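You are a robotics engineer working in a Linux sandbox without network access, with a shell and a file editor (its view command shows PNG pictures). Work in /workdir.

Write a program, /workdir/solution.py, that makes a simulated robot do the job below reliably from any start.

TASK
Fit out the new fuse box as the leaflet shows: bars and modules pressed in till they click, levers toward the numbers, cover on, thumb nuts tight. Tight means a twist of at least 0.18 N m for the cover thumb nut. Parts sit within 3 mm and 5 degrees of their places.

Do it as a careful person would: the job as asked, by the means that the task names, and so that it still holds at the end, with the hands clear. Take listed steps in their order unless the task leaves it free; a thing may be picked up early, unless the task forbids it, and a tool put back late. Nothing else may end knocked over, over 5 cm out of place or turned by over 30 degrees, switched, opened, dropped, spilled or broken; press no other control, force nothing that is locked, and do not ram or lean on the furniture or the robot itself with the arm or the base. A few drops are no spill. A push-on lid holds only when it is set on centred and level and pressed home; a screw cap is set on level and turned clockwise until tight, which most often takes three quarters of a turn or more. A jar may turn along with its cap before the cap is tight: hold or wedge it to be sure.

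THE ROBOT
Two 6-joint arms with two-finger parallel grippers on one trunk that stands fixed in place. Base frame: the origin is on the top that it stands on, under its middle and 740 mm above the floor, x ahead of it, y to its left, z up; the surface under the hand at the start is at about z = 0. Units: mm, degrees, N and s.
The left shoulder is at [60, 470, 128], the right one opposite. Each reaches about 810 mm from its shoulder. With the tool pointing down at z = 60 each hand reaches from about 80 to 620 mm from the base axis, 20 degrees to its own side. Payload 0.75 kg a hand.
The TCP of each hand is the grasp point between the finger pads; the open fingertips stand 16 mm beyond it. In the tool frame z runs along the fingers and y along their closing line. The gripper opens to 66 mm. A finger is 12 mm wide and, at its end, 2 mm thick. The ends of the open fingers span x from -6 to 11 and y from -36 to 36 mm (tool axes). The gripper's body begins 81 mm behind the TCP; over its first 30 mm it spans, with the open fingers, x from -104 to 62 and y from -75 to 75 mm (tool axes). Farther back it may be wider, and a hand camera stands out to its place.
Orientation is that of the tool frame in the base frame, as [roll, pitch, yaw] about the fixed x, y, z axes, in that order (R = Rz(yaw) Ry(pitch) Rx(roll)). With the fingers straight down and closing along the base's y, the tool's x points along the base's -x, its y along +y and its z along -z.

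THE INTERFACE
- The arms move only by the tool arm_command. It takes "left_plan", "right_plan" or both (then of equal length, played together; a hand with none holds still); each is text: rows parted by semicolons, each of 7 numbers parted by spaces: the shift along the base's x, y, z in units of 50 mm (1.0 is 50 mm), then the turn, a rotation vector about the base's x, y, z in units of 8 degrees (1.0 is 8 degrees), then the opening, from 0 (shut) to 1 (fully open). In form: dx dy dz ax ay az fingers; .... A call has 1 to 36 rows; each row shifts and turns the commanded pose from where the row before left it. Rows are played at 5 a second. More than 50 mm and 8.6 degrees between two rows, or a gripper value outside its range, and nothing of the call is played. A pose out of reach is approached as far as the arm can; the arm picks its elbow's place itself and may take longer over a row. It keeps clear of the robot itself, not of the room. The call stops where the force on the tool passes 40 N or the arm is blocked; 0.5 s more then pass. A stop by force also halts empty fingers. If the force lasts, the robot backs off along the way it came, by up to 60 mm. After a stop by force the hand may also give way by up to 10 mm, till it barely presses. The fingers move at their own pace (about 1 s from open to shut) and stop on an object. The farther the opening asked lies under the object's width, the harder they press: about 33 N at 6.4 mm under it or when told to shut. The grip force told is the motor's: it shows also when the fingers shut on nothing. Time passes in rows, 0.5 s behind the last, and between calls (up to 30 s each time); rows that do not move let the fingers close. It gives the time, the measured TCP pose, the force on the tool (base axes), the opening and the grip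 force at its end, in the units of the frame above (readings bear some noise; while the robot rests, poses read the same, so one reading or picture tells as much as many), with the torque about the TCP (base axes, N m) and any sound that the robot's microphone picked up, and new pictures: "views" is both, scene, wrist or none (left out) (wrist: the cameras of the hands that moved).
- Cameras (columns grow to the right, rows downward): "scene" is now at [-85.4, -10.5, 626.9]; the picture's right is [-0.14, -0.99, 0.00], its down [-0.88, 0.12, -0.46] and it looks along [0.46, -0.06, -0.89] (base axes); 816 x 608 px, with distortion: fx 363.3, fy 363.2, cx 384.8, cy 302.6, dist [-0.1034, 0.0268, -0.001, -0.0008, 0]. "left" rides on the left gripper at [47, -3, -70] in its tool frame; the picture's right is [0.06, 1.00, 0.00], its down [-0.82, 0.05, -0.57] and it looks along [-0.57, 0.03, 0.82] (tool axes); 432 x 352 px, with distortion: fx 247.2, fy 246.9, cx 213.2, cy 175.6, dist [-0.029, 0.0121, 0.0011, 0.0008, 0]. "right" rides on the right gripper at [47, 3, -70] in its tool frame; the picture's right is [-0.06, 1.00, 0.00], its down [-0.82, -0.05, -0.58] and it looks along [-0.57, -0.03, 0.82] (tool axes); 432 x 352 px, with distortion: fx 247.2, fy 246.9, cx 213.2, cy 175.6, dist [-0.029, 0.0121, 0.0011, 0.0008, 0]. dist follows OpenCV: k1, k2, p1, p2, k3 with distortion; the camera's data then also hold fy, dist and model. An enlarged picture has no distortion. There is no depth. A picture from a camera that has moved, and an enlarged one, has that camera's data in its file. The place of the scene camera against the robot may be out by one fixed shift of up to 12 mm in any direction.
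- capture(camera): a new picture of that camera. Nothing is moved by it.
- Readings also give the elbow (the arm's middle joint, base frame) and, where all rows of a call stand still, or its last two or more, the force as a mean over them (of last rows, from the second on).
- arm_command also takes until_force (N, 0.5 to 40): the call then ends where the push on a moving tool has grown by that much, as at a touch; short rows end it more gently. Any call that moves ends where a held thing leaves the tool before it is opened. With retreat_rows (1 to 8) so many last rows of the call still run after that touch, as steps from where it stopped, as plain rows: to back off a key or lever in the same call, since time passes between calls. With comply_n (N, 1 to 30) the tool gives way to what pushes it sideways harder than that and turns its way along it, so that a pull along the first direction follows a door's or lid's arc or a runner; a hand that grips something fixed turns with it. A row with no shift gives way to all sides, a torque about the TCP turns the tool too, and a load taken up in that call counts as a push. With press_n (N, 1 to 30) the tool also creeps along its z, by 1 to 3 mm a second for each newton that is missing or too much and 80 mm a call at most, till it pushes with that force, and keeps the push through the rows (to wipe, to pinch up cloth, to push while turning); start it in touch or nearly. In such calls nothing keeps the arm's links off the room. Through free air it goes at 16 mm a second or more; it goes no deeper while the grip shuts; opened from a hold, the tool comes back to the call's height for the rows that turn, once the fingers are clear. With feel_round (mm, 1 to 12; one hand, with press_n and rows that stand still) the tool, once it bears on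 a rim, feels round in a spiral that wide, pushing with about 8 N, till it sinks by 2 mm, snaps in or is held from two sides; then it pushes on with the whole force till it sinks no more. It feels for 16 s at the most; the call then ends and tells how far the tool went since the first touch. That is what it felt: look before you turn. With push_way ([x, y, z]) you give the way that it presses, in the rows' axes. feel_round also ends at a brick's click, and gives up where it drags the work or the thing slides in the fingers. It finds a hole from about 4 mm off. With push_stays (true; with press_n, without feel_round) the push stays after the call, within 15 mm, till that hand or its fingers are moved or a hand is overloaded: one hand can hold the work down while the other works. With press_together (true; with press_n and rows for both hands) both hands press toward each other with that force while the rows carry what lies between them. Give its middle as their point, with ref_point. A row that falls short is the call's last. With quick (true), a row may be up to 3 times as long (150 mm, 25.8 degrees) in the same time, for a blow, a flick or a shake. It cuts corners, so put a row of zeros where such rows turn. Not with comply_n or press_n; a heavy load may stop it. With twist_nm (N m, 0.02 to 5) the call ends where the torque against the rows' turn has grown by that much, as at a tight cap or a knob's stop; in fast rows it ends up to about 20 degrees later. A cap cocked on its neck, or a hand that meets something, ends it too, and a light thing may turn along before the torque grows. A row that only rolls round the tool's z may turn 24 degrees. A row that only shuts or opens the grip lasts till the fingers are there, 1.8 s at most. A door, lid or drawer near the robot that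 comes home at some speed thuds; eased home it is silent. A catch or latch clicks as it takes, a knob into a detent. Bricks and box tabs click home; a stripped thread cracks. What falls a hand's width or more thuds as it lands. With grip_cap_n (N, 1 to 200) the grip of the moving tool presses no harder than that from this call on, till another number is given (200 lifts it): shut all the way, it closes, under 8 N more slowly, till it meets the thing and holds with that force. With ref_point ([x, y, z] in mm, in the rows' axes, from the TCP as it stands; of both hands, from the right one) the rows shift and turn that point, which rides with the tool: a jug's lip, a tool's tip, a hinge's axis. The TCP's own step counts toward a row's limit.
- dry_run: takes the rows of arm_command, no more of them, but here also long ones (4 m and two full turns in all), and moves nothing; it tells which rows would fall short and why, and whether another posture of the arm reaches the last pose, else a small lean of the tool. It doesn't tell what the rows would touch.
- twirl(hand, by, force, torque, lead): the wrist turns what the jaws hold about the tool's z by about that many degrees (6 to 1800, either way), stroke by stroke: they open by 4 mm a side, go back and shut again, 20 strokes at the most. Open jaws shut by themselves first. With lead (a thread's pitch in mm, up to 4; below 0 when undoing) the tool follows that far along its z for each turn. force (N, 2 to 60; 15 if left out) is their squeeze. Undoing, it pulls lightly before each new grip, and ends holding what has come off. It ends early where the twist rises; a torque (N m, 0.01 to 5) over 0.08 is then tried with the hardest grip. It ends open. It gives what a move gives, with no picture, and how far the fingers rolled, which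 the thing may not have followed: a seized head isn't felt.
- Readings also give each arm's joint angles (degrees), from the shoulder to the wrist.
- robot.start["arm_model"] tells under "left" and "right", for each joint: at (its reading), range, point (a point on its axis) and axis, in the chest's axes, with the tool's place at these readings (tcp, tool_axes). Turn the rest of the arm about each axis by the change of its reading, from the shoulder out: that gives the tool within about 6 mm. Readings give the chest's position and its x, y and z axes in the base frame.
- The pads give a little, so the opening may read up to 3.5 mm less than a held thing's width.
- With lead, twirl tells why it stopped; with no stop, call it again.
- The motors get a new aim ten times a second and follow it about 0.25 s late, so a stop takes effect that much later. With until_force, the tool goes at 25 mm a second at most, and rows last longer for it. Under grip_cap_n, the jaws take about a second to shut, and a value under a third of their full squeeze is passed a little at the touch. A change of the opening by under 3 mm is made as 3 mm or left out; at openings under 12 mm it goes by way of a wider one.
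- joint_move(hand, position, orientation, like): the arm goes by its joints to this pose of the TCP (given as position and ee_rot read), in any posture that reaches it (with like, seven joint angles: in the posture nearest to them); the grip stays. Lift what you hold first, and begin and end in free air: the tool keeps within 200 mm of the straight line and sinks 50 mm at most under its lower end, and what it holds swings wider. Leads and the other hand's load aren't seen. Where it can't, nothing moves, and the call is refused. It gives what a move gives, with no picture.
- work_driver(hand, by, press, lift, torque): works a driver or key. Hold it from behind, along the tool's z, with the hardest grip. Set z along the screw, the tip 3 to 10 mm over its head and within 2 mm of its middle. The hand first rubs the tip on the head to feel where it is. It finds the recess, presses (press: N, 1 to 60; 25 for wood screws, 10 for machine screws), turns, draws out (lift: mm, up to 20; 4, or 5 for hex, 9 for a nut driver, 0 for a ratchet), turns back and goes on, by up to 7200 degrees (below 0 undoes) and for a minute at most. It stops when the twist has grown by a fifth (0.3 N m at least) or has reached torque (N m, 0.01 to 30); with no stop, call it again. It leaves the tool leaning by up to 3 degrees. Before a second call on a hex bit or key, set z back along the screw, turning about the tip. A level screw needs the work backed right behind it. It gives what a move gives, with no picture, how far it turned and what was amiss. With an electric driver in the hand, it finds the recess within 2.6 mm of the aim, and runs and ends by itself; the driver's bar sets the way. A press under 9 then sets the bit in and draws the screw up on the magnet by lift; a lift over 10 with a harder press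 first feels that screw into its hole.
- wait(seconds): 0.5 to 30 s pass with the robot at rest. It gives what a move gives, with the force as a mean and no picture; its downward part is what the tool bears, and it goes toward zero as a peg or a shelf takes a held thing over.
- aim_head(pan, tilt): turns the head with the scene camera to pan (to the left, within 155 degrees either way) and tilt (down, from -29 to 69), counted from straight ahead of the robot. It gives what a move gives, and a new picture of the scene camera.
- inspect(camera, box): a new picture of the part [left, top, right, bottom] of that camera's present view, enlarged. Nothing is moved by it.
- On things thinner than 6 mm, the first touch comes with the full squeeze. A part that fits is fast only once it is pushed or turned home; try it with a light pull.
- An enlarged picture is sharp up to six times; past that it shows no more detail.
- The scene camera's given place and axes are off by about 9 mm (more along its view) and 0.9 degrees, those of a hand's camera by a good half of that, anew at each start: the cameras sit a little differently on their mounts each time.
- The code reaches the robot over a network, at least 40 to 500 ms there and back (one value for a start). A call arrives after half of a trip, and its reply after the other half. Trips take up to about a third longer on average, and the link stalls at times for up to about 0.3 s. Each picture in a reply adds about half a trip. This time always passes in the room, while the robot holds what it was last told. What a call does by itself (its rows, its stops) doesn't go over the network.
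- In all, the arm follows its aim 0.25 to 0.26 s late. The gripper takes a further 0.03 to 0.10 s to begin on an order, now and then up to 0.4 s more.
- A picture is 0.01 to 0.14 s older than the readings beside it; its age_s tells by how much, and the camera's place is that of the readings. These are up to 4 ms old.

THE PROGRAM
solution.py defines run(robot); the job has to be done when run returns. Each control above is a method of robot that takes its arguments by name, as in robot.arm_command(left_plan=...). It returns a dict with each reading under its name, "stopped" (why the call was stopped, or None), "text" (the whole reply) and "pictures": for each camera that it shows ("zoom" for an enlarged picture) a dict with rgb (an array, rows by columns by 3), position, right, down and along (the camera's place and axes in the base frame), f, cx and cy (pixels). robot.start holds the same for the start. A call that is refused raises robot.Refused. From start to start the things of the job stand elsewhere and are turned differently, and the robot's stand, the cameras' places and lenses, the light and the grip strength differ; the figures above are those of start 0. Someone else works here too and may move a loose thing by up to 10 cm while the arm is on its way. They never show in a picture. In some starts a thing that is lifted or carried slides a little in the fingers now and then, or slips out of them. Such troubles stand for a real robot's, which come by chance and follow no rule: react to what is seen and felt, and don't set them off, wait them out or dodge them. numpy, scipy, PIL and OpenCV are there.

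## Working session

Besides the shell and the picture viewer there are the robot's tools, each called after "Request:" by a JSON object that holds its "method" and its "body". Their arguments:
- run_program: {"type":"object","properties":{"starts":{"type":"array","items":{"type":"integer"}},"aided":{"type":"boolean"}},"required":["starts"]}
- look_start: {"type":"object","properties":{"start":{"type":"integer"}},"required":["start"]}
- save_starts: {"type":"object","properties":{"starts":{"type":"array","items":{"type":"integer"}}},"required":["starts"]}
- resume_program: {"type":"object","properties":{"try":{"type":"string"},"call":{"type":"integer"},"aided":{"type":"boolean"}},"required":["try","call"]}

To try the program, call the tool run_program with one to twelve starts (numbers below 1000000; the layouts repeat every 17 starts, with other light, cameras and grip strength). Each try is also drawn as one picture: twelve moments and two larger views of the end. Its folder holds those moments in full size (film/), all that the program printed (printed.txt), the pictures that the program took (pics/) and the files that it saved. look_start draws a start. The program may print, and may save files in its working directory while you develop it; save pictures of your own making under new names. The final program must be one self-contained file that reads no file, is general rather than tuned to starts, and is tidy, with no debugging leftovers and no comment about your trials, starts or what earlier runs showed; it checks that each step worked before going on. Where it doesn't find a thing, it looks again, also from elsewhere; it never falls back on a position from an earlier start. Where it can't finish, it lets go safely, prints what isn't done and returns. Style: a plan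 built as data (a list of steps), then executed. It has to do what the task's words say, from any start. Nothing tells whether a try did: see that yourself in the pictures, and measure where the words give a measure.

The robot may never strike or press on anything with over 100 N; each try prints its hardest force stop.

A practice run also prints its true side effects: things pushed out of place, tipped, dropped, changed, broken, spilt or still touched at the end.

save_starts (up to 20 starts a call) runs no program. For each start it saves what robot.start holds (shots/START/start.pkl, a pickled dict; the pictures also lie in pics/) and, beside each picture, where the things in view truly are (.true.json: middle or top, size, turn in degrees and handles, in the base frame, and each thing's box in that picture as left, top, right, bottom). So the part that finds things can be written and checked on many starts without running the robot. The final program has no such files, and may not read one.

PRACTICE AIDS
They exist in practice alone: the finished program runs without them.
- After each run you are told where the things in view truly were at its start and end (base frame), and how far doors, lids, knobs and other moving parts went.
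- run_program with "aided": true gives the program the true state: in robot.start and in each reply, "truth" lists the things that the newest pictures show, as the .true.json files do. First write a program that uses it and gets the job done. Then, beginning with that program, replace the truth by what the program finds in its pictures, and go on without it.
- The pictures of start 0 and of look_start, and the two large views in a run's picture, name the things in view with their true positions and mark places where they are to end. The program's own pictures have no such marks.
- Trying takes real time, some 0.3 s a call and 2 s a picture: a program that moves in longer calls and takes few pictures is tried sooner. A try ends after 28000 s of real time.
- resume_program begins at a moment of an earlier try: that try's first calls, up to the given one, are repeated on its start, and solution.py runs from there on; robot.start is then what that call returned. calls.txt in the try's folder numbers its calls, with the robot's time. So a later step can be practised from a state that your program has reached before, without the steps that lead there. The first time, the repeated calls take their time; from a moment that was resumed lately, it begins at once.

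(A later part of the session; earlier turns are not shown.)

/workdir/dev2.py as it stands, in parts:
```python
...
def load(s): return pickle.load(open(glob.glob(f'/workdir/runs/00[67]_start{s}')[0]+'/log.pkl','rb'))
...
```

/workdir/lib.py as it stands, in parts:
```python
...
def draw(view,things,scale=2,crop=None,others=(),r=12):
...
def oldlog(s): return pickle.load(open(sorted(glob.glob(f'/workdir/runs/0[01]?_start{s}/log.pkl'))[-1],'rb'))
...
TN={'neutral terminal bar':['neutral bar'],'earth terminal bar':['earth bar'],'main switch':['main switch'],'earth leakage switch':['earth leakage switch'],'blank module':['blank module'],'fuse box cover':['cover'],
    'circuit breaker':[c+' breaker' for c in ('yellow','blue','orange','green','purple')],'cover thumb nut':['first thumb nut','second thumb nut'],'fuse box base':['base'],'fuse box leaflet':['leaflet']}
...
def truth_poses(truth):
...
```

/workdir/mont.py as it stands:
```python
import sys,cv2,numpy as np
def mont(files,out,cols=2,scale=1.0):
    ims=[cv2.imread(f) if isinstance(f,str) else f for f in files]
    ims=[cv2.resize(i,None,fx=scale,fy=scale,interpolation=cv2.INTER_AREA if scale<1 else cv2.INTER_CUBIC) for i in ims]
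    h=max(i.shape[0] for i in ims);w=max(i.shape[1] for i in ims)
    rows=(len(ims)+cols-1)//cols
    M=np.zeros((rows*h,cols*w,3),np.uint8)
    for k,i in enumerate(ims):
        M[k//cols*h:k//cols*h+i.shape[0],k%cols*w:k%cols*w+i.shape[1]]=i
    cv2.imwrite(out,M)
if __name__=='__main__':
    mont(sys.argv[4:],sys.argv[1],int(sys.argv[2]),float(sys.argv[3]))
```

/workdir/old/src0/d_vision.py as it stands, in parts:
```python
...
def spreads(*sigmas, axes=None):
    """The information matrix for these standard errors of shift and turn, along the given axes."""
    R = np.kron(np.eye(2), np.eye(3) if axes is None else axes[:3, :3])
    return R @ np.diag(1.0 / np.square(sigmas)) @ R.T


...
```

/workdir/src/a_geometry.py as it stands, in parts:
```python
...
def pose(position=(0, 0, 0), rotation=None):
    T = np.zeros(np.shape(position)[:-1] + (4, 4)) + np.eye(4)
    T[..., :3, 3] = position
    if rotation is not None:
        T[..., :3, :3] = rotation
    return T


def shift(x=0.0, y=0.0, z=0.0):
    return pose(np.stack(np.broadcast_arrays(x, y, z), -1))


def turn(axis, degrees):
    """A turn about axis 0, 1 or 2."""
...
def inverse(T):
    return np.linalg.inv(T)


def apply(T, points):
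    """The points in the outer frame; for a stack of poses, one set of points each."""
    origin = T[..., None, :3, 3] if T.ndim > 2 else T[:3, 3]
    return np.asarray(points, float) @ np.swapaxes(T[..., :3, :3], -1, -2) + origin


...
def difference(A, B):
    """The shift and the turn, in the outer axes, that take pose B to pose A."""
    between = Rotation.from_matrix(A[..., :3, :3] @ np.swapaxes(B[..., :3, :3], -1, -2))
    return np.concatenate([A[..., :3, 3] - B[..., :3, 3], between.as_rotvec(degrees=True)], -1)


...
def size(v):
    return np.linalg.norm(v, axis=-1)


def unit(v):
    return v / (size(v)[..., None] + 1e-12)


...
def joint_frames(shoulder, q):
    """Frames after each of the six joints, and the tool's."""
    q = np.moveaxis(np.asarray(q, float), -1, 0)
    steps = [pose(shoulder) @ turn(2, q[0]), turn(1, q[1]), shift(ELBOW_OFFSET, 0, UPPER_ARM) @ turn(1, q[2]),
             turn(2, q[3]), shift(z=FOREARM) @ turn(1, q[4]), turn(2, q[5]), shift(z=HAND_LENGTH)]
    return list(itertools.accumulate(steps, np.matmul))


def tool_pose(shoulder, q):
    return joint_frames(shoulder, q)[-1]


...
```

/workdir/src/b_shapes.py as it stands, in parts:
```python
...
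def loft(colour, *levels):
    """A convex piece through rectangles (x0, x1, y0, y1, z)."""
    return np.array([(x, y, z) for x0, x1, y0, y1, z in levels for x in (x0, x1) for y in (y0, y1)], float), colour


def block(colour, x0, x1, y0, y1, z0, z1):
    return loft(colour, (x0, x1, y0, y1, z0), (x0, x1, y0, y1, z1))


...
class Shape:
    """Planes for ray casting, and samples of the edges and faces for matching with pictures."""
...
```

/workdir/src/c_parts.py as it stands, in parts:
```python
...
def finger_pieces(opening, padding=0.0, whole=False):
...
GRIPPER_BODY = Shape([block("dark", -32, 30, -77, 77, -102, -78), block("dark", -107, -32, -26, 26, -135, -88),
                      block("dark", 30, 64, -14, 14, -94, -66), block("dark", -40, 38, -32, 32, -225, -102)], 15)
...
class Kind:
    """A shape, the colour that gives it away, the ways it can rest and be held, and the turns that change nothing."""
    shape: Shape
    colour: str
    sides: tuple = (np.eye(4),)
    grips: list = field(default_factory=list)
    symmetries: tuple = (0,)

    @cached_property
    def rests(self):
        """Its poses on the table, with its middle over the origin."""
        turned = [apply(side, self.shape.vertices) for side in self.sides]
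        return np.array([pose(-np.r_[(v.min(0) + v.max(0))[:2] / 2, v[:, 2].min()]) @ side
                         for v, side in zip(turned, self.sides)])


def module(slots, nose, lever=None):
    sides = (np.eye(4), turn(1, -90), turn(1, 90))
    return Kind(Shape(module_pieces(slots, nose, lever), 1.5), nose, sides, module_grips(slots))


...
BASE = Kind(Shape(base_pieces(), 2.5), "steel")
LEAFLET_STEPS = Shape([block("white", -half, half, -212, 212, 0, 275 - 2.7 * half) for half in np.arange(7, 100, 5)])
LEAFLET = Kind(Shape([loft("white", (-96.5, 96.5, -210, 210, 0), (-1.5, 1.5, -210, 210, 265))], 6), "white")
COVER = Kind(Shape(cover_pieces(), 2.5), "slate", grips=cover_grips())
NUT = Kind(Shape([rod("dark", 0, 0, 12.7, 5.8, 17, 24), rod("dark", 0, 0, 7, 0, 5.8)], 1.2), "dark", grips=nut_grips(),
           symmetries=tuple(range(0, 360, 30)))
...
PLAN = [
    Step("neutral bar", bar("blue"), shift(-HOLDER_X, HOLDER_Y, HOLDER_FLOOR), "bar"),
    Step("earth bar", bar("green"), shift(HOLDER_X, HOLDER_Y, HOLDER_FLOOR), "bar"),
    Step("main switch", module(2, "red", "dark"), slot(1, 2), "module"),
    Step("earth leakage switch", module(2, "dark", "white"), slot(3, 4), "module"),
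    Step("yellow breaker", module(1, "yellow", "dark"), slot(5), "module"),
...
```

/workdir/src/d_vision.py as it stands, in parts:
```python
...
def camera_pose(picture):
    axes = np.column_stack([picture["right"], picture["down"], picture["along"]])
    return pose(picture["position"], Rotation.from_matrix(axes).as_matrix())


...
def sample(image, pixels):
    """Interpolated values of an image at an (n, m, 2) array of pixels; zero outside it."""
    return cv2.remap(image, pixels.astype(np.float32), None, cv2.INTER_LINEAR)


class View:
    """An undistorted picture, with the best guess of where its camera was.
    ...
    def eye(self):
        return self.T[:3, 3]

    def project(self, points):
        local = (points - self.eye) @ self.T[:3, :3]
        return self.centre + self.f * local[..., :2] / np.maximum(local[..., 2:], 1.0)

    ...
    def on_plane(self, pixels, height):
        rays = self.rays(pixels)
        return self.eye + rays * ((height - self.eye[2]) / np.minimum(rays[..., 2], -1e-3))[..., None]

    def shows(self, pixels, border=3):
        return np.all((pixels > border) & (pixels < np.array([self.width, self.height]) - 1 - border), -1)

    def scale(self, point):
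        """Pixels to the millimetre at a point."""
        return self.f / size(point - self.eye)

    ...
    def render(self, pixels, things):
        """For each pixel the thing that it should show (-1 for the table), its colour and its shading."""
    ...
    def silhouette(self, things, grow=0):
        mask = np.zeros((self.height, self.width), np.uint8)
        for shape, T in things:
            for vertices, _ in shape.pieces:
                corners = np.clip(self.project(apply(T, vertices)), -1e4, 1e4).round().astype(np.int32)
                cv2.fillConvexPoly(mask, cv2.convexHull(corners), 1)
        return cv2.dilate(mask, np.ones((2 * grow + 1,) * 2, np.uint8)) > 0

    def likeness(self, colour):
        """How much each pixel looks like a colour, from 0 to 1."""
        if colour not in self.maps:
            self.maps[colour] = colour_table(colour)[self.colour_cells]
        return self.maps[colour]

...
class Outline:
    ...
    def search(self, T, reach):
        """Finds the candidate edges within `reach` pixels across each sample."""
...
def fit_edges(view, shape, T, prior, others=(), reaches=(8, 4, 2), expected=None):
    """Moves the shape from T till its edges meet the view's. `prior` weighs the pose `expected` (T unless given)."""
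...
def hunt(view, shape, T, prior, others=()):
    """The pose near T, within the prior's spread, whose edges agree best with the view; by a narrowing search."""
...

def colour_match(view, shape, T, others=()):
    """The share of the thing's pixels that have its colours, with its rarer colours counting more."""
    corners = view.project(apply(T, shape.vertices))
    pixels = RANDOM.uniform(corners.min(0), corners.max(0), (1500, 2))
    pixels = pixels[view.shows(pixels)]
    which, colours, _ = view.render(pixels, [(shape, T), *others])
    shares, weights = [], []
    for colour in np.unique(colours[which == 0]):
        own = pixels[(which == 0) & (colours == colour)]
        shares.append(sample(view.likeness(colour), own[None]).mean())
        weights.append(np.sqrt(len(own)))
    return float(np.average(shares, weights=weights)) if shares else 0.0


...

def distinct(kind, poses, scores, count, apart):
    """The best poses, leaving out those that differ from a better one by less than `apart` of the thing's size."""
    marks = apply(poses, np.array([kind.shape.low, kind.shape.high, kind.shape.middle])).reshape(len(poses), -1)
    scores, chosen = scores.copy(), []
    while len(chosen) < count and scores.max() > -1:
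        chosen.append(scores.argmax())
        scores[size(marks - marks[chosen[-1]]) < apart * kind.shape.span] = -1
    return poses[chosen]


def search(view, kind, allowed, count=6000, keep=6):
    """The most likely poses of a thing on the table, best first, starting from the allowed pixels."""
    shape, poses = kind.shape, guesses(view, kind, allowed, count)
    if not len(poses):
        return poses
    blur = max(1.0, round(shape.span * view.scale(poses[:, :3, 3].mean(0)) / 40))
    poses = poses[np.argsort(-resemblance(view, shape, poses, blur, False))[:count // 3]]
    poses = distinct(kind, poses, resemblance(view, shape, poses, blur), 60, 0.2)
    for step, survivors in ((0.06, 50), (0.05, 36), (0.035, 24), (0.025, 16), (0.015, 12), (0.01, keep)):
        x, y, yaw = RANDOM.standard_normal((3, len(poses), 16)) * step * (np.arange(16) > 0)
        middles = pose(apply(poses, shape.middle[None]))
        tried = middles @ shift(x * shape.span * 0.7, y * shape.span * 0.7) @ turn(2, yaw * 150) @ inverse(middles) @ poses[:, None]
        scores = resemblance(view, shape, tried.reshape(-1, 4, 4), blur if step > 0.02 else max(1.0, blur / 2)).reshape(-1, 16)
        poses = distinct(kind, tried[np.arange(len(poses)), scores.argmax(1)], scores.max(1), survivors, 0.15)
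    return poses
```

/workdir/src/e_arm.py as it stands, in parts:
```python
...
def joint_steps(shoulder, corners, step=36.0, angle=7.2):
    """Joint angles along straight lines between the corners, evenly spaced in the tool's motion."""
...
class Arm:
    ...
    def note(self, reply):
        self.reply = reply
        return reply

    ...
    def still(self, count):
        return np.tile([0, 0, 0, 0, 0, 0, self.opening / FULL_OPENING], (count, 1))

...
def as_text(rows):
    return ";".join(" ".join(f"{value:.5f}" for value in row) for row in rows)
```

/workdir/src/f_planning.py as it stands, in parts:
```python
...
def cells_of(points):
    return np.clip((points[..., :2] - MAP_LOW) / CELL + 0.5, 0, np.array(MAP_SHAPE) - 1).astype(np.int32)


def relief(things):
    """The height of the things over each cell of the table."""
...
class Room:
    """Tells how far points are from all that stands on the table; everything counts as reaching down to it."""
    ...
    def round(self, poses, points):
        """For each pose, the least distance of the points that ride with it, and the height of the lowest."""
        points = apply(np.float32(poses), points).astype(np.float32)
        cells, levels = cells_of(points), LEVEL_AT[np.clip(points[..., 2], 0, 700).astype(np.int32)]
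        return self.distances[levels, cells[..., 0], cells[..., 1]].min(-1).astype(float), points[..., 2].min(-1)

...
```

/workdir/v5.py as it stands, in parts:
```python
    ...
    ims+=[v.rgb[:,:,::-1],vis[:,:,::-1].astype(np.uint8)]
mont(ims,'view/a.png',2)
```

```bash
cd /workdir && sed -n 1,30p dev0.py; python3 - <<'EOF'
import sys;sys.path.insert(0,'/workdir')
from lib import *
import json
for k in range(17):
    T=json.load(open(glob.glob(f'shots/{k}/pics/*scene.true.json')[0]))['things']
    print(k,[(t['name'][:6],t['centre'],t['yaw']) for t in T if 'leaflet' in t['name']],[(t['name'],t['size']) for t in T if t['name'] not in TN and 'leaflet' not in t['name']][:2])
L=oldlog(23);print({k:v for k,v in L['start']['pictures']['scene'].items() if k!='rgb'});print({k:v for k,v in L['full'].items() if k!='rgb'})
print([ (j['range']) for j in L['start']['arm_model']['right']['joints']] if 'joints' in L['start']['arm_model']['right'] else L['start']['arm_model']['right'])
EOF
```

```text
import numpy as np, pickle
from scipy.spatial.transform import Rotation as Rot
def rot(rpy): return Rot.from_euler('xyz',rpy,degrees=True).as_matrix()
def pose(r,h): return np.array(r[h+'_position'],float), rot(r[h+'_ee_rot'])
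DOWN=rot([180,0,180])
def Rz(a): return rot([0,0,a])
def Rx(a): return rot([a,0,0])
def Ry(a): return rot([0,a,0])
class Arm:
    def __init__(s,robot,h):
        s.robot=robot;s.h=h;s.r=robot.start;s.p,s.R=pose(s.r,h);s.g=min(1,s.r[h+'_gripper_width']/66)
    def rows(s,p,R,g=None,step=35,ang=7,hold=0):
        g=s.g if g is None else g
        dp=np.array(p,float)-s.p;dr=Rot.from_matrix(R@s.R.T).as_rotvec(degrees=True)
        n=int(max(1,np.ceil(np.linalg.norm(dp)/step),np.ceil(np.linalg.norm(dr)/ang)))
        s.p=np.array(p,float);s.R=R;s.g=g
        return [list(dp/n/50)+list(dr/n/8)+[g]]*n+[[0]*6+[g]]*hold
    def play(s,rows,**kw):
        for i in range(0,len(rows),36):
            s.r=s.robot.arm_command(**{s.h+'_plan':';'.join(' '.join('%.5f'%v for v in r) for r in rows[i:i+36])},**kw)
            if s.r['stopped']: print('stopped',s.r['stopped']);break
        return s.r
    def go(s,p,R,g=None,step=35,ang=7,hold=0,**kw): return s.play(s.rows(p,R,g,step,ang,hold),**kw)
    def meas(s): return pose(s.r,s.h)
    def show(s,tag=''):
        p,R=s.meas()
        print(tag,s.r['time_s'],'pos',p,'err',np.round(p-s.p,1),np.round(Rot.from_matrix(R@s.R.T).as_rotvec(degrees=True),1),'F',s.r[s.h+'_force'],'w',s.r[s.h+'_gripper_width'],s.r['stopped'] or '')
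def proj(pic,P):
    P=np.atleast_2d(P)-pic['position'];z=P@pic['along'];x=P@pic['right']/z;y=P@pic['down']/z
    if 'dist' in pic:
0 [('fuse b', [539.0, -55.0, 133.0], -90.0)] [('line cleat', [15.0, 56.0, 26.0])]
1 [] [('wing nut', [40.0, 16.0, 21.0]), ('wing nut', [40.0, 16.0, 21.0])]
2 [('fuse b', [578.0, -19.0, 133.0], -90.0)] [('line cleat', [15.0, 56.0, 26.0])]
3 [('fuse b', [584.0, -64.0, 133.0], -91.0)] [('stripped gear', [60.0, 60.0, 20.0])]
4 [] [('wing nut', [40.0, 16.0, 21.0]), ('wing nut', [40.0, 16.0, 21.0])]
5 [('fuse b', [594.0, 100.0, 133.0], -89.0)] [('line cleat', [15.0, 56.0, 26.0])]
6 [] [('wing nut', [40.0, 16.0, 21.0]), ('wing nut', [40.0, 16.0, 21.0])]
7 [('fuse b', [589.0, -5.0, 133.0], -90.0)] [('line cleat', [15.0, 56.0, 26.0])]
8 [('fuse b', [589.0, 95.0, 133.0], -90.0)] [('stripped gear', [60.0, 60.0, 20.0])]
9 [('fuse b', [589.0, -5.0, 133.0], -90.0)] [('stripped gear', [60.0, 60.0, 20.0])]
10 [('fuse b', [590.0, -18.0, 133.0], -91.0)] [('line cleat', [15.0, 56.0, 26.0])]
11 [('fuse b', [596.0, -18.0, 133.0], -90.0)] [('line cleat', [15.0, 56.0, 26.0])]
12 [('fuse b', [576.0, 127.0, 133.0], -90.0)] [('stripped gear', [60.0, 60.0, 20.0])]
13 [('fuse b', [581.0, 16.0, 133.0], -90.0)] [('line cleat', [15.0, 56.0, 26.0])]
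14 [('fuse b', [589.0, -5.0, 133.0], -90.0)] [('stripped gear', [60.0, 60.0, 20.0])]
15 [('fuse b', [587.0, -2.0, 133.0], -91.0)] [('stripped gear', [60.0, 60.0, 20.0])]
16 [('fuse b', [571.0, -63.0, 133.0], -90.0)] [('stripped gear', [60.0, 60.0, 20.0])]
{'position': array([-89.4, -37.3, 630.9]), 'right': array([-0.47, -0.88,  0.  ]), 'down': array([-0.76,  0.4 , -0.51]), 'along': array([ 0.45, -0.24, -0.86]), 'f': 482.4, 'cx': 384.8, 'cy': 302.6, 'fy': 482.2, 'dist': array([-0.1 ,  0.03, -0.  , -0.  ,  0.  ]), 'model': 'radial', 'age_s': 0.035}
{'position': array([-89.4, -37.3, 630.9]), 'right': array([-0.47, -0.88,  0.  ]), 'down': array([-0.76,  0.4 , -0.51]), 'along': array([ 0.45, -0.24, -0.86]), 'f': 434.5, 'cx': 382.1, 'cy': 300.1, 'age_s': 0.045}
{'at': [-0.92, -12.21, 0.0, 91.39, -0.12, 101.61, -0.92], 'range': [[-175.0, 175.0], [-104.0, 70.0], [0.0, 0.0], [2.0, 178.0], [-175.0, 175.0], [-105.0, 126.0], [-175.0, 175.0]], 'point': [[60.0, -470.0, -48.0], [60.0, -470.0, 0.0], [60.0, -470.0, 0.0], [54.8, -469.9, 305.8], [251.2, -473.1, 343.4], [349.4, -474.7, 362.2], [347.9, -474.9, 257.4]], 'axis': [[0.0, 0.0, 1.0], [0.0161, 0.9999, 0.0], [0.0, 0.0, 0.0], [0.0161, 0.9999, 0.0], [0.9821, -0.0158, 0.1877], [0.0165, 0.9999, -0.002], [-0.0139, -0.0018, -0.9999]], 'slides': [False, False, False, False, False, False, False], 'tcp': [346.7, -475.0, 162.4], 'tool_axes': [[-0.9999, 0.0013, 0.0131], [0.0013, 1.0, -0.0018], [-0.0131, -0.0018, -0.9999]]}
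```

```bash
cd /workdir && python3 - <<'EOF'
p='src/d_vision.py';s=open(p).read()
a=s.index('def colour_match(');b=s.index('def distinct(')
s=s[:a]+'''def balanced(shares, amounts):
    """A mean of the colours' shares that is low where one colour is missing, even a rare one."""
    weights = np.sqrt(amounts) + 1e-6
    return np.exp(np.sum(weights * np.log(shares + 0.1), 0) / weights.sum(0)) - 0.1


def colour_match(view, shape, T, others=()):
    """How far the thing's pixels have its colours."""
    corners = view.project(apply(T, shape.vertices))
    pixels = RANDOM.uniform(corners.min(0), corners.max(0), (1500, 2))
    pixels = pixels[view.shows(pixels)]
    which, colours, _ = view.render(pixels, [(shape, T), *others])
    found, amounts = np.unique(colours[which == 0], return_counts=True)
    shares = [sample(view.likeness(colour), pixels[None, (which == 0) & (colours == colour)]).mean() for colour in found]
    return float(balanced(np.array(shares), amounts)) if shares else 0.0


def sight(view, shape, T, prior, others=()):
    """Finds the shape near T."""
    return fit_edges(view, shape, hunt(view, shape, T, prior, others), prior, others, (4, 2, 2), T)


# ---------------------------------------------------------------------------
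# Searching a picture for a thing that rests on the table
# ---------------------------------------------------------------------------

TABLE_LOW, TABLE_HIGH = np.array([-40.0, -1000.0]), np.array([720.0, 1000.0])


def resemblance(view, shape, poses, allowed, blur, with_edges=True):
    """How well the shape matches the colours and edges of the allowed pixels at each of many poses."""
    def counted(pixels, weights):
        usable = sample(allowed, pixels)
        return weights * usable, weights * (0.3 + 0.7 * usable)

    sketch = shape.sketch
    eyes = apply(inverse(poses), view.eye[None])[:, 0]
    side = np.argmax(unit(eyes - shape.middle) @ sketch.directions.T, 1)
    pixels = view.project(apply(poses, sketch.face_points))
    weights, totals = counted(pixels, sketch.face_weights[side])
    shares, amounts = [], []
    for colour in np.unique(sketch.face_colours):
        own = sketch.face_colours == colour
        amounts.append(totals[:, own].sum(1))
        shares.append(np.sum(sample(view.likeness(colour), pixels[:, own]) * weights[:, own], 1) / (amounts[-1] + 1e-6))
    score = balanced(np.array(shares), np.array(amounts))
    if not with_edges:
        return score
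    pixels = view.project(apply(poses, sketch.edge_points))
    x, y = np.moveaxis(unit(view.project(apply(poses, sketch.edge_points + sketch.edge_ways)) - pixels), -1, 0)
    ridges = sample(view.ridges(blur), pixels)
    weights, totals = counted(pixels, sketch.edge_weights[side])
    found = np.maximum(ridges[..., 0] * (x * x - y * y) + ridges[..., 1] * 2 * x * y, -0.2)
    return 0.4 * score + 0.6 * np.sum(found * weights, 1) / (totals.sum(1) + 1e-6)


def guesses(view, kind, allowed, count):
    """Random poses on the table that put the thing's telling colour on pixels of that colour."""
    colour, sketch = COLOUR_NAMES.index(kind.colour), kind.shape.sketch
    rows, columns = np.nonzero(view.likeness(colour) * allowed > 0.25)
    pixels = np.c_[columns, rows]
    ground = view.on_plane(pixels, kind.shape.high[2] / 2)[:, :2]
    pixels = pixels[np.all((ground > TABLE_LOW) & (ground < TABLE_HIGH), 1)]
    if not len(pixels):
        return np.zeros((0, 4, 4))
    count = min(count, 600 + 8 * len(pixels))
    poses = turn(2, RANDOM.uniform(-kind.swing, kind.swing, count)) @ kind.rests[RANDOM.integers(len(kind.rests), size=count)]
    own = sketch.face_points[sketch.face_colours == colour]
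    points = apply(poses, own[RANDOM.integers(len(own), size=count), None])[:, 0]
    return pose(view.on_plane(pixels[RANDOM.integers(len(pixels), size=count)], points[:, 2]) - points) @ poses


'''+s[b:]
a=s.index('def search(view, kind')
s=s[:a]+'''def search(view, kind, taken, count=9000, keep=5):
    """The most likely poses of a thing on the table, best first, where none of the things taken hides it."""
    shape, allowed = kind.shape, np.float32(~view.silhouette(taken))
    poses = guesses(view, kind, allowed, count)
    if not len(poses):
        return poses
    blur = max(1.0, round(shape.span * view.scale(poses[:, :3, 3].mean(0)) / 40))
    poses = poses[np.argsort(-resemblance(view, shape, poses, allowed, blur, False))[:count // 2]]
    poses = distinct(kind, poses, resemblance(view, shape, poses, allowed, blur), 80, 0.2)
    for step, survivors in ((0.06, 60), (0.05, 40), (0.035, 28), (0.025, 18), (0.015, 12), (0.01, keep)):
        x, y, yaw = RANDOM.standard_normal((3, len(poses), 16)) * step * (np.arange(16) > 0)
        middles = pose(apply(poses, shape.middle[None]))
        tried = middles @ shift(x * shape.span * 0.7, y * shape.span * 0.7) @ turn(2, yaw * min(kind.swing, 150))
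        tried = tried @ inverse(middles) @ poses[:, None]
        scores = resemblance(view, shape, tried.reshape(-1, 4, 4), allowed, blur if step > 0.02 else max(1.0, blur / 2))
        scores = scores.reshape(-1, 16)
        poses = distinct(kind, tried[np.arange(len(poses)), scores.argmax(1)], scores.max(1), survivors, 0.15)
    return poses
'''
s=s.replace('''    marks = apply(poses, np.array([kind.shape.low, kind.shape.high, kind.shape.middle])).reshape(len(poses), -1)
''','''    marks = apply(poses, np.array([kind.shape.low, kind.shape.high, kind.shape.middle]))
    marks = marks[:, 2 * (len(kind.symmetries) > 2):].reshape(len(poses), -1)
''')
open(p,'w').write(s)
p='src/c_parts.py';s=open(p).read()
s=s.replace('''    symmetries: tuple = (0,)

''','''    symmetries: tuple = (0,)
    swing: float = 180.0

''').replace('''265))], 6), "white")''','''265))], 6), "white", swing=10.0)''')
s=s.replace('''

def module(slots''','''
    def levelled(self, T):
        """The nearest pose in which it rests on the table."""
        rest = self.rests[np.argmax(self.rests[:, 2, :3] @ T[2, :3])]
        between, middle = T @ inverse(rest), apply(T, self.shape.middle)
        upright = turn(2, np.degrees(np.arctan2(between[1, 0] - between[0, 1], between[0, 0] + between[1, 1]))) @ rest
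        return shift(*(middle - apply(upright, self.shape.middle))[:2]) @ upright

    def lookalikes(self, T):
        """The other ways in which it could fill the same place."""
        own = np.argmax(self.rests[:, 2, :3] @ T[2, :3])
        place = T @ inverse(self.rests[own])
        turned = [T @ shift(*self.shape.middle) @ turn(2, 180) @ shift(*-self.shape.middle)] * (own > 0 and len(self.rests) > 2)
        return turned + [place @ turn(2, 180) @ self.rests[own]] * (own > 0 or len(self.symmetries) == 1)


def module(slots''')
open(p,'w').write(s)
EOF
cat > src/g_table.py <<'EOF'


# ---------------------------------------------------------------------------
# What lies where, as the head's camera sees it
# ---------------------------------------------------------------------------

PARKED = np.array([25.0, -42.0, 88.0, 0.0, 100.0, 0.0])
ON_TABLE = spreads(6, 6, 1.5, 0.7, 0.7, 4)
LINKS = {0: Shape([block("dark", -55, 55, -62, 62, -60, 55)]),
         1: Shape([block("dark", -35, 35, -35, 35, 0, 300), block("dark", -35, 100, -62, 62, 250, 345)]),
         3: Shape([block("dark", -40, 40, -45, 45, 0, 330)]), 6: Shape(GRIPPER_BODY.pieces + finger_pieces(66, 4, True))}
ARM_FOOT = Shape([rod("dark", 0, 0, 118, 0, 24), rod("dark", 0, 0, 76, 0, 80), block("dark", -220, 0, -75, 75, 0, 50)])


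def park(arms):
    """Folds the arms up and back, out of the head's sight."""
    plans = {}
    for arm in arms:
        parked, start = PARKED * (arm.side, 1, 1, 1, 1, 1), arm.joints
        if np.abs(start - parked)[:5].max() > 8:
            plans[arm] = arm.rows(joint_steps(arm.shoulder, [start, np.r_[start[0], parked[1:5], start[5]], np.r_[parked[:5], start[5]]]))
    longest = max(map(len, plans.values()), default=0)
    plans = {arm: np.vstack([rows, arm.still(longest - len(rows))]) for arm, rows in plans.items()}
    for first in range(0, longest, MOST_ROWS):
        reply = arms[0].robot.arm_command(**{arm.hand + "_plan": as_text(rows[first:first + MOST_ROWS]) for arm, rows in plans.items()})
        for arm in arms:
            arm.note(reply)


class Table:
    """The poses of the base, the leaflets and the loose parts, and the heights of all else."""

    def __init__(self, robot, arms):
        self.robot, self.arms = robot, arms
        self.correction = np.eye(4)
        self.base, self.leaflets, self.loose, self.seated = None, [], {}, []
        self.clutter = np.zeros(MAP_SHAPE, np.float32)
        self.view = None

    @property
    def box(self):
        """The base with the parts that are seated on it, as one shape."""
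        return assembly(tuple(self.seated))

    def things(self, without=None):
        found = [(self.box, self.base)] * (self.base is not None)
        return found + [(step.kind.shape, T) for step, T in self.loose.items() if step is not without]

    def scenery(self):
        """The leaflets and the robot itself."""
        found = [(LEAFLET.shape, T) for T in self.leaflets] + [FIXTURES[0]]
        for arm in self.arms:
            frames = joint_frames(arm.shoulder, arm.joints)
            found += [(ARM_FOOT, shift(*arm.shoulder[:2]))] + [(shape, frames[index]) for index, shape in LINKS.items()]
        return found

    def room(self, without=None):
        things = self.things(without) + FIXTURES + [(LEAFLET_STEPS, T) for T in self.leaflets]
        return Room(np.maximum(self.clutter, relief(things)))

    def look(self, points=None):
        """The whole view of the head's camera, or an enlarged one round some points."""
        lens = self.robot.start["pictures"]["scene"]
        corner = np.array(lens["rgb"].shape[1::-1], float)
        low, high = np.zeros(2), corner
        if points is not None:
            flat = (self.view.project(points) - self.view.centre) / self.view.f
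            radial = np.minimum(np.sum(flat ** 2, 1, keepdims=True), 2.0)
            pixels = flat * (1 + lens["dist"][0] * radial + lens["dist"][1] * radial ** 2) * lens["f"] + (lens["cx"], lens["cy"])
            extent = corner * np.clip(((np.ptp(pixels, axis=0) + 24) / corner).max(), 1 / 5, 1)
            low = np.clip((pixels.min(0) + pixels.max(0) - extent) / 2, 0, corner - extent)
            high = low + extent
        picture = self.robot.inspect(camera="scene", box=[int(value) for value in (*low, *high)])["pictures"]["zoom"]
        return View(picture, camera_pose(picture) @ self.correction)

    def find(self, kind, without=None, hint=None):
        """The fit of a thing that is not yet accounted for, or None. A hint is tried before searching."""
        taken = self.things(without) + self.scenery()
        occupied, views = relief(taken[:len(self.things(without)) + len(self.leaflets)]) > 0, []

        def tried(T):
            middle = apply(T, kind.shape.middle)
            if occupied[tuple(cells_of(middle))]:
                return 0.0, None
            if not any(size(middle - seen) < 20 for seen, _ in views):
                views.append((middle, self.look(apply(T, kind.shape.vertices))))
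            return judged(min(views, key=lambda entry: size(entry[0] - middle))[1], kind, T, taken)

        score, fit = (0.0, None) if hint is None else tried(hint)
        if score < GOOD_MATCH:
            score, fit = max([(score, fit), *map(tried, search(self.view, kind, taken))], key=lambda entry: entry[0])
            if fit:
                score, fit = max([(score, fit), *map(tried, kind.lookalikes(fit.T))], key=lambda entry: entry[0])
        self.score = score
        return fit if score > FAIR_MATCH else None

    def find_leaflets(self):
        self.leaflets = []
        while len(self.leaflets) < 4:
            taken = self.things() + self.scenery()
            candidates = [T for T in search(self.view, LEAFLET, taken, keep=8) if all(abs(T[1, 3] - L[1, 3]) > 400 for L in self.leaflets)]
            fits = [sight(self.view, LEAFLET.shape, T, spreads(12, 12, 1, 0.3, 0.3, 2), taken) for T in candidates]
            best = max(fits, key=lambda fit: fit.quality, default=None)
            print('leaf',[round(f.quality,2) for f in fits])
            if best is None or best.quality < 0.3:
                break
            self.leaflets.append(LEAFLET.levelled(best.T))


FAIR_MATCH, GOOD_MATCH = 0.2, 0.33


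def judged(view, kind, T, others):
    """Fits a thing near T; gives a score for its edges and colours, and the fit."""
    others = [(shape, P) for shape, P in others if in_line(view, shape, P, kind.shape, T)]
    fit = sight(view, kind.shape, T, ON_TABLE, others)
    return fit.quality * np.sqrt(max(colour_match(view, kind.shape, fit.T, others), 0.0)), fit


def in_line(view, shape, T, other, P):
    """Whether two things could overlap in a view."""
    a, b = view.project(apply(T, shape.vertices)), view.project(apply(P, other.vertices))
    return bool(np.all(a.min(0) < b.max(0) + 10) and np.all(b.min(0) < a.max(0) + 10))


@lru_cache(maxsize=None)
def assembly(steps):
    return Shape(BASE.shape.pieces + [(apply(step.seat, vertices), colour)
                                      for step in steps for vertices, colour in step.kind.shape.pieces], 2.5)
EOF
cat > u2.py <<'EOF'
from lib import *
class FakeRobot:
    def __init__(s,L):
        s.L=L;s.start=L.get('start') or oldlog(17)['start']
    def inspect(s,camera,box): return {'pictures':{'zoom':s.L['full']}}
ims=[]
for s in map(int,sys.argv[1:]):
    L=oldlog(s);r=FakeRobot(L);arms=[Arm(r,h) for h in('left','right')]
    for a in arms:
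        T=tool_pose(a.shoulder,[80*a.side,-15,80,0,105,0]);a.reply={a.hand+'_position':T[:3,3],a.hand+'_ee_rot':Rotation.from_matrix(T[:3,:3]).as_euler('xyz',degrees=True)}
    t=Table(r,arms);t.view=t.look();t0=time.time();P=truth_poses(L['truth'])
    f=t.find(BASE);t.base=f.T;print(s,'base %.2f'%t.score,difference(f.T,P['base']))
    t.find_leaflets()
    for st in sorted(PLAN,key=lambda st:(st.kind is not COVER,st.kind.colour in('white','dark'),st.kind is NUT)):
        f=t.find(st.kind)
        if f: t.loose[st]=f.T
        d=difference(f.T,P[st.name]) if f else np.zeros(6)
        print(st.name[:7],'%.2f'%t.score,*(['%d/%d'%(size(d[:3]),size(d[3:]))] if f else ['NONE']),end='; ')
    print(time.time()-t0);ims.append(draw(t.view,t.things()+[(LEAFLET.shape,T) for T in t.leaflets],1.2,r=9)[:600])
mont(ims,'view/a.png',2)
EOF
python3 u2.py 17 19 21 23 24 26
```

```text
Traceback (most recent call last):
  File "/workdir/u2.py", line 12, in <module>
    f=t.find(BASE);t.base=f.T;print(s,'base %.2f'%t.score,difference(f.T,P['base']))
                          ^^^
AttributeError: 'NoneType' object has no attribute 'T'
```

View /workdir/view/a.png

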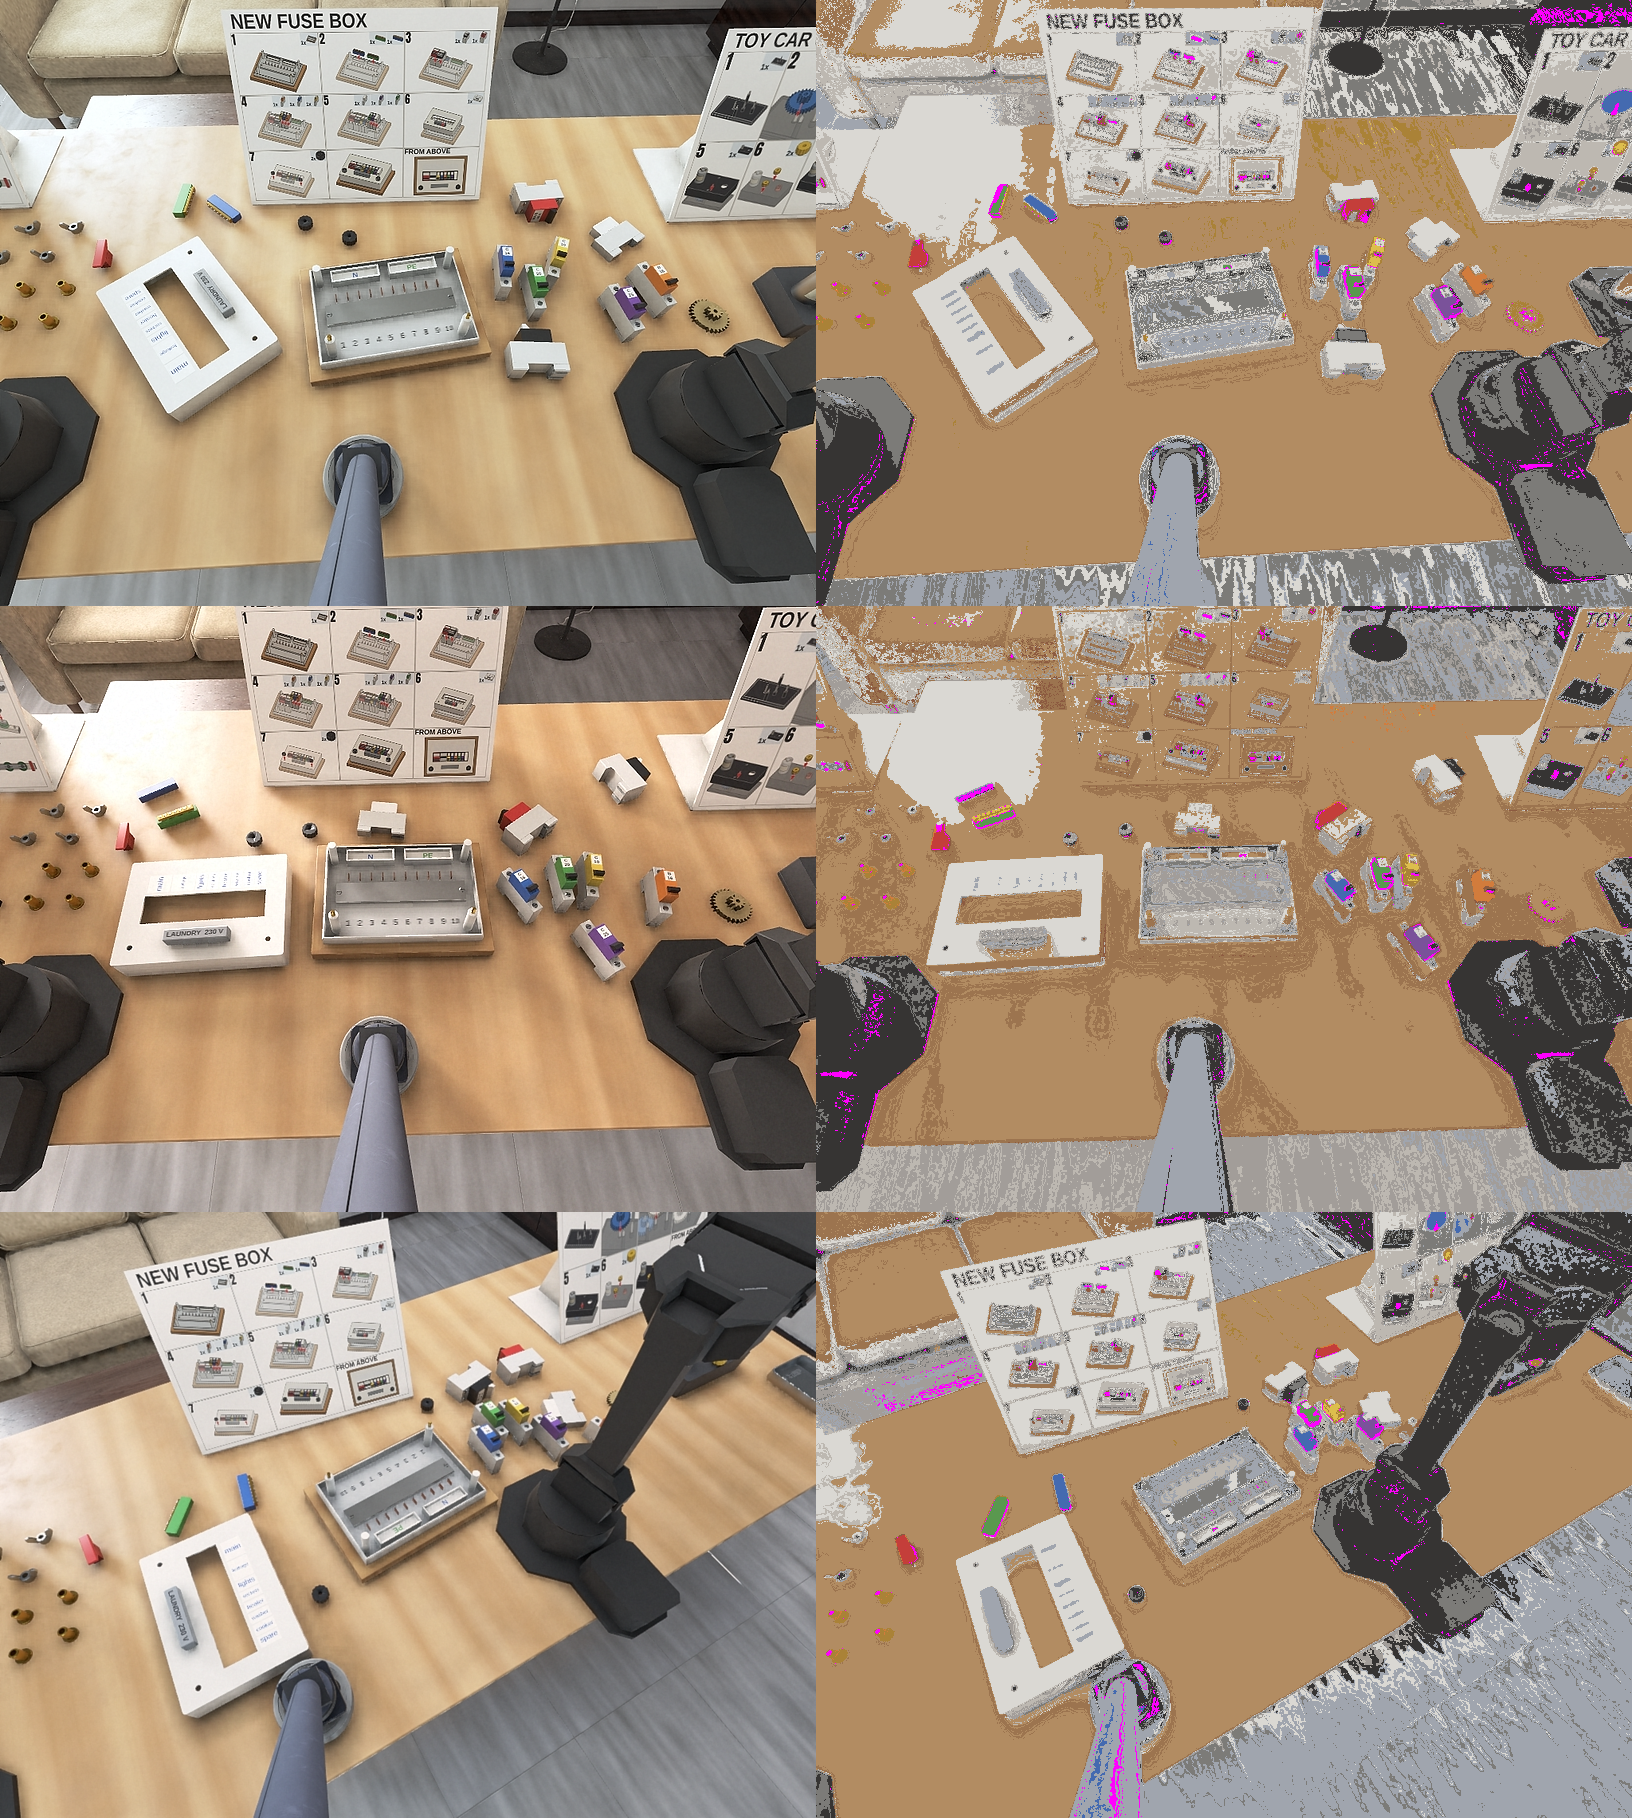

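```bash
cd /workdir && python3 - <<'EOF'
p='src/g_table.py';s=open(p).read()
s=s.replace("+ [FIXTURES[0]]","+ [(POLE, np.eye(4))]").replace("ARM_FOOT = ",'POLE = Shape([rod("steel", 0, 0, 56, 0, 20), loft("steel", (-30, 30, -30, 30, 0), (-140, -80, -28, 28, 400))])\nARM_FOOT = ')
open(p,'w').write(s)
EOF
cat > solution.py <<'EOF'
import sys; sys.path.insert(0,'/workdir')
from lib import *
def run(robot):
    arms=[Arm(robot,h) for h in('left','right')]
    park(arms)
    print([a.joints for a in arms],arms[0].reply['stopped'],arms[0].reply['time_s'])
    sc=robot.capture(camera='scene')
    full=robot.inspect(camera='scene',box=[0,0,816,608])['pictures']['zoom'];V=View(full);K=4
    big=np.zeros((V.height*K,V.width*K,3),np.uint8)
    Kb=np.array([[V.f*K,0,(V.centre[0]+.5)*K-.5],[0,V.f*K,(V.centre[1]+.5)*K-.5],[0,0,1]])
    for i in range(5):
        for j in range(5):
            x,y=i*(816-192)//4,j*(608-144)//4
            if j==4 and i in(1,2,3): continue
            z=View(robot.inspect(camera='scene',box=[x,y,x+192,y+144])['pictures']['zoom'])
            H=Kb@V.T[:3,:3].T@z.T[:3,:3]@np.linalg.inv(np.array([[z.f,0,z.centre[0]],[0,z.f,z.centre[1]],[0,0,1]]))
            w=cv2.warpPerspective(z.rgb,H,big.shape[1::-1]);m=cv2.warpPerspective(np.pad(np.ones((z.height-8,z.width-8),np.uint8),4),H,big.shape[1::-1])>0
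            big[m]=w[m]
    cv2.imwrite('big.jpg',big[:,:,::-1],[cv2.IMWRITE_JPEG_QUALITY,95])
    pickle.dump(dict(start=robot.start,full=full,truth=sc['truth'],reply=arms[0].reply,Kb=Kb),open('survey.pkl','wb'))
EOF
```

```text
(no output)
```

Request:
{"method": "run_program", "body": {"starts": [44,47], "aided": true}}

```text
start 44: the program ran to its end; ended at 10 s after 25 calls; force stops 0; side effects: none; picture: runs/012_start44/film.png
truly, at the start (base frame, mm): fuse box base middle [218.0, -38.0, 42.0], turned 1.0 degrees; fuse box cover middle [178.0, 239.0, 31.0], turned -81.0 degrees; neutral terminal bar middle [599.0, 286.0, 7.0], turned 84.0 degrees; earth terminal bar middle [364.0, 284.0, 7.0], turned -148.0 degrees; main switch middle [415.0, -265.0, 18.0], turned -66.0 degrees; earth leakage switch middle [552.0, -373.0, 18.0], turned 159.0 degrees; circuit breaker middle [226.0, -318.0, 37.0], turned -91.0 degrees; circuit breaker middle [207.0, -197.0, 37.0], turned -96.0 degrees; circuit breaker middle [252.0, -443.0, 37.0], turned -107.0 degrees; circuit breaker middle [260.0, -256.0, 37.0], turned -124.0 degrees; circuit breaker middle [263.0, -385.0, 37.0], turned -70.0 degrees; blank module middle [441.0, -498.0, 9.0], turned -170.0 degrees; cover thumb nut middle [451.0, 130.0, 9.0], turned 0.0 degrees; cover thumb nut middle [330.0, -215.0, 9.0], turned 113.0 degrees; fuse box leaflet middle [590.0, -18.0, 133.0], turned -91.0 degrees; line cleat middle [370.0, 425.0, 13.0], turned -84.0 degrees
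truly, at the end (base frame, mm): fuse box base middle [218.0, -38.0, 42.0], turned 1.0 degrees; fuse box cover middle [178.0, 239.0, 31.0], turned -81.0 degrees; neutral terminal bar middle [599.0, 286.0, 7.0], turned 84.0 degrees; earth terminal bar middle [364.0, 284.0, 7.0], turned -148.0 degrees; main switch middle [415.0, -265.0, 18.0], turned -66.0 degrees; earth leakage switch middle [552.0, -373.0, 18.0], turned 159.0 degrees; circuit breaker middle [226.0, -318.0, 37.0], turned -91.0 degrees; circuit breaker middle [207.0, -197.0, 37.0], turned -96.0 degrees; circuit breaker middle [252.0, -443.0, 37.0], turned -107.0 degrees; circuit breaker middle [260.0, -256.0, 37.0], turned -124.0 degrees; circuit breaker middle [263.0, -385.0, 37.0], turned -70.0 degrees; blank module middle [441.0, -498.0, 9.0], turned -170.0 degrees; cover thumb nut middle [451.0, 130.0, 9.0], turned 0.0 degrees; cover thumb nut middle [330.0, -215.0, 9.0], turned 113.0 degrees; gearbox cover middle [230.0, -751.0, 53.0], turned -90.0 degrees; flanged bush middle [255.0, 545.0, 11.0], turned 0.0 degrees
[array([ 20.04, -42.47,  89.24,   2.97,  99.66, -55.6 ]), array([-18.71, -42.3 ,  88.66,  -3.63, 100.11,  54.91])] None 4.9

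start 47: the program ran to its end; ended at 21 s after 25 calls; force stops 0; side effects: none; picture: runs/012_start47/film.png
truly, at the start (base frame, mm): fuse box base middle [198.0, -52.0, 42.0], turned -90.0 degrees; fuse box cover middle [110.0, 251.0, 31.0], turned -161.0 degrees; neutral terminal bar middle [586.0, 323.0, 7.0], turned -72.0 degrees; earth terminal bar middle [348.0, 225.0, 7.0], turned -74.0 degrees; main switch middle [378.0, -366.0, 18.0], turned -8.0 degrees; earth leakage switch middle [315.0, -501.0, 18.0], turned -101.0 degrees; circuit breaker middle [242.0, -322.0, 37.0], turned -87.0 degrees; circuit breaker middle [217.0, -229.0, 37.0], turned -70.0 degrees; circuit breaker middle [270.0, -426.0, 37.0], turned -98.0 degrees; circuit breaker middle [244.0, -284.0, 37.0], turned -86.0 degrees; circuit breaker middle [203.0, -370.0, 37.0], turned -96.0 degrees; blank module middle [535.0, -286.0, 9.0], turned -151.0 degrees; cover thumb nut middle [416.0, 119.0, 9.0], turned 2.0 degrees; cover thumb nut middle [349.0, 55.0, 9.0], turned -68.0 degrees; fuse box leaflet middle [581.0, 16.0, 133.0], turned -90.0 degrees; stripped gear middle [220.0, -560.0, 10.0], turned -90.0 degrees
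truly, at the end (base frame, mm): fuse box base middle [198.0, -52.0, 42.0], turned -90.0 degrees; fuse box cover middle [110.0, 251.0, 31.0], turned -161.0 degrees; neutral terminal bar middle [586.0, 323.0, 7.0], turned -72.0 degrees; earth terminal bar middle [348.0, 225.0, 7.0], turned -74.0 degrees; main switch middle [378.0, -366.0, 18.0], turned -8.0 degrees; earth leakage switch middle [315.0, -501.0, 18.0], turned -101.0 degrees; circuit breaker middle [242.0, -322.0, 37.0], turned -87.0 degrees; circuit breaker middle [217.0, -229.0, 37.0], turned -70.0 degrees; circuit breaker middle [270.0, -426.0, 37.0], turned -98.0 degrees; circuit breaker middle [244.0, -284.0, 37.0], turned -86.0 degrees; circuit breaker middle [203.0, -370.0, 37.0], turned -96.0 degrees; blank module middle [535.0, -286.0, 9.0], turned -151.0 degrees; cover thumb nut middle [416.0, 119.0, 9.0], turned 2.0 degrees; cover thumb nut middle [349.0, 55.0, 9.0], turned -68.0 degrees; gearbox cover middle [230.0, -751.0, 53.0], turned -90.0 degrees; flanged bush middle [255.0, 545.0, 11.0], turned 0.0 degrees
[array([ 19.65, -42.67,  89.89,   3.2 ,  99.33, -58.17]), array([-18.56, -42.58,  88.35,  -3.93,  99.72,  43.04])] None 5.3
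```

```bash
cd /workdir && python3 - <<'EOF'
import sys;sys.path.insert(0,'/workdir')
from lib import *
a=cv2.imread('runs/012_start44/big.jpg');b=cv2.imread('runs/012_start47/big.jpg')
def leaf(s,im):
    S=pickle.load(open(f'runs/012_start{s}/survey.pkl','rb'));v=View(S['full']);t=[t for t in S['start']['truth'] if 'leaflet' in t['name']][0];c=t['centre']
    p=v.project(np.array([[c[0]-96,c[1]-100,0],[c[0]-60,c[1]-210,100],[c[0]-60,c[1]+70,100],[c[0]-96,c[1]+70,0]]))*4
    lo=p.min(0).astype(int);hi=p.max(0).astype(int)
    return cv2.resize(im[lo[1]:hi[1],lo[0]:hi[0]],(816,300))
cv2.imwrite('view/a.png',np.vstack([np.hstack([cv2.resize(x,(816,606),interpolation=cv2.INTER_AREA) for x in(a,b)]),np.hstack([leaf(44,a),leaf(47,b)])]))
EOF
```

```text
(no output)
```

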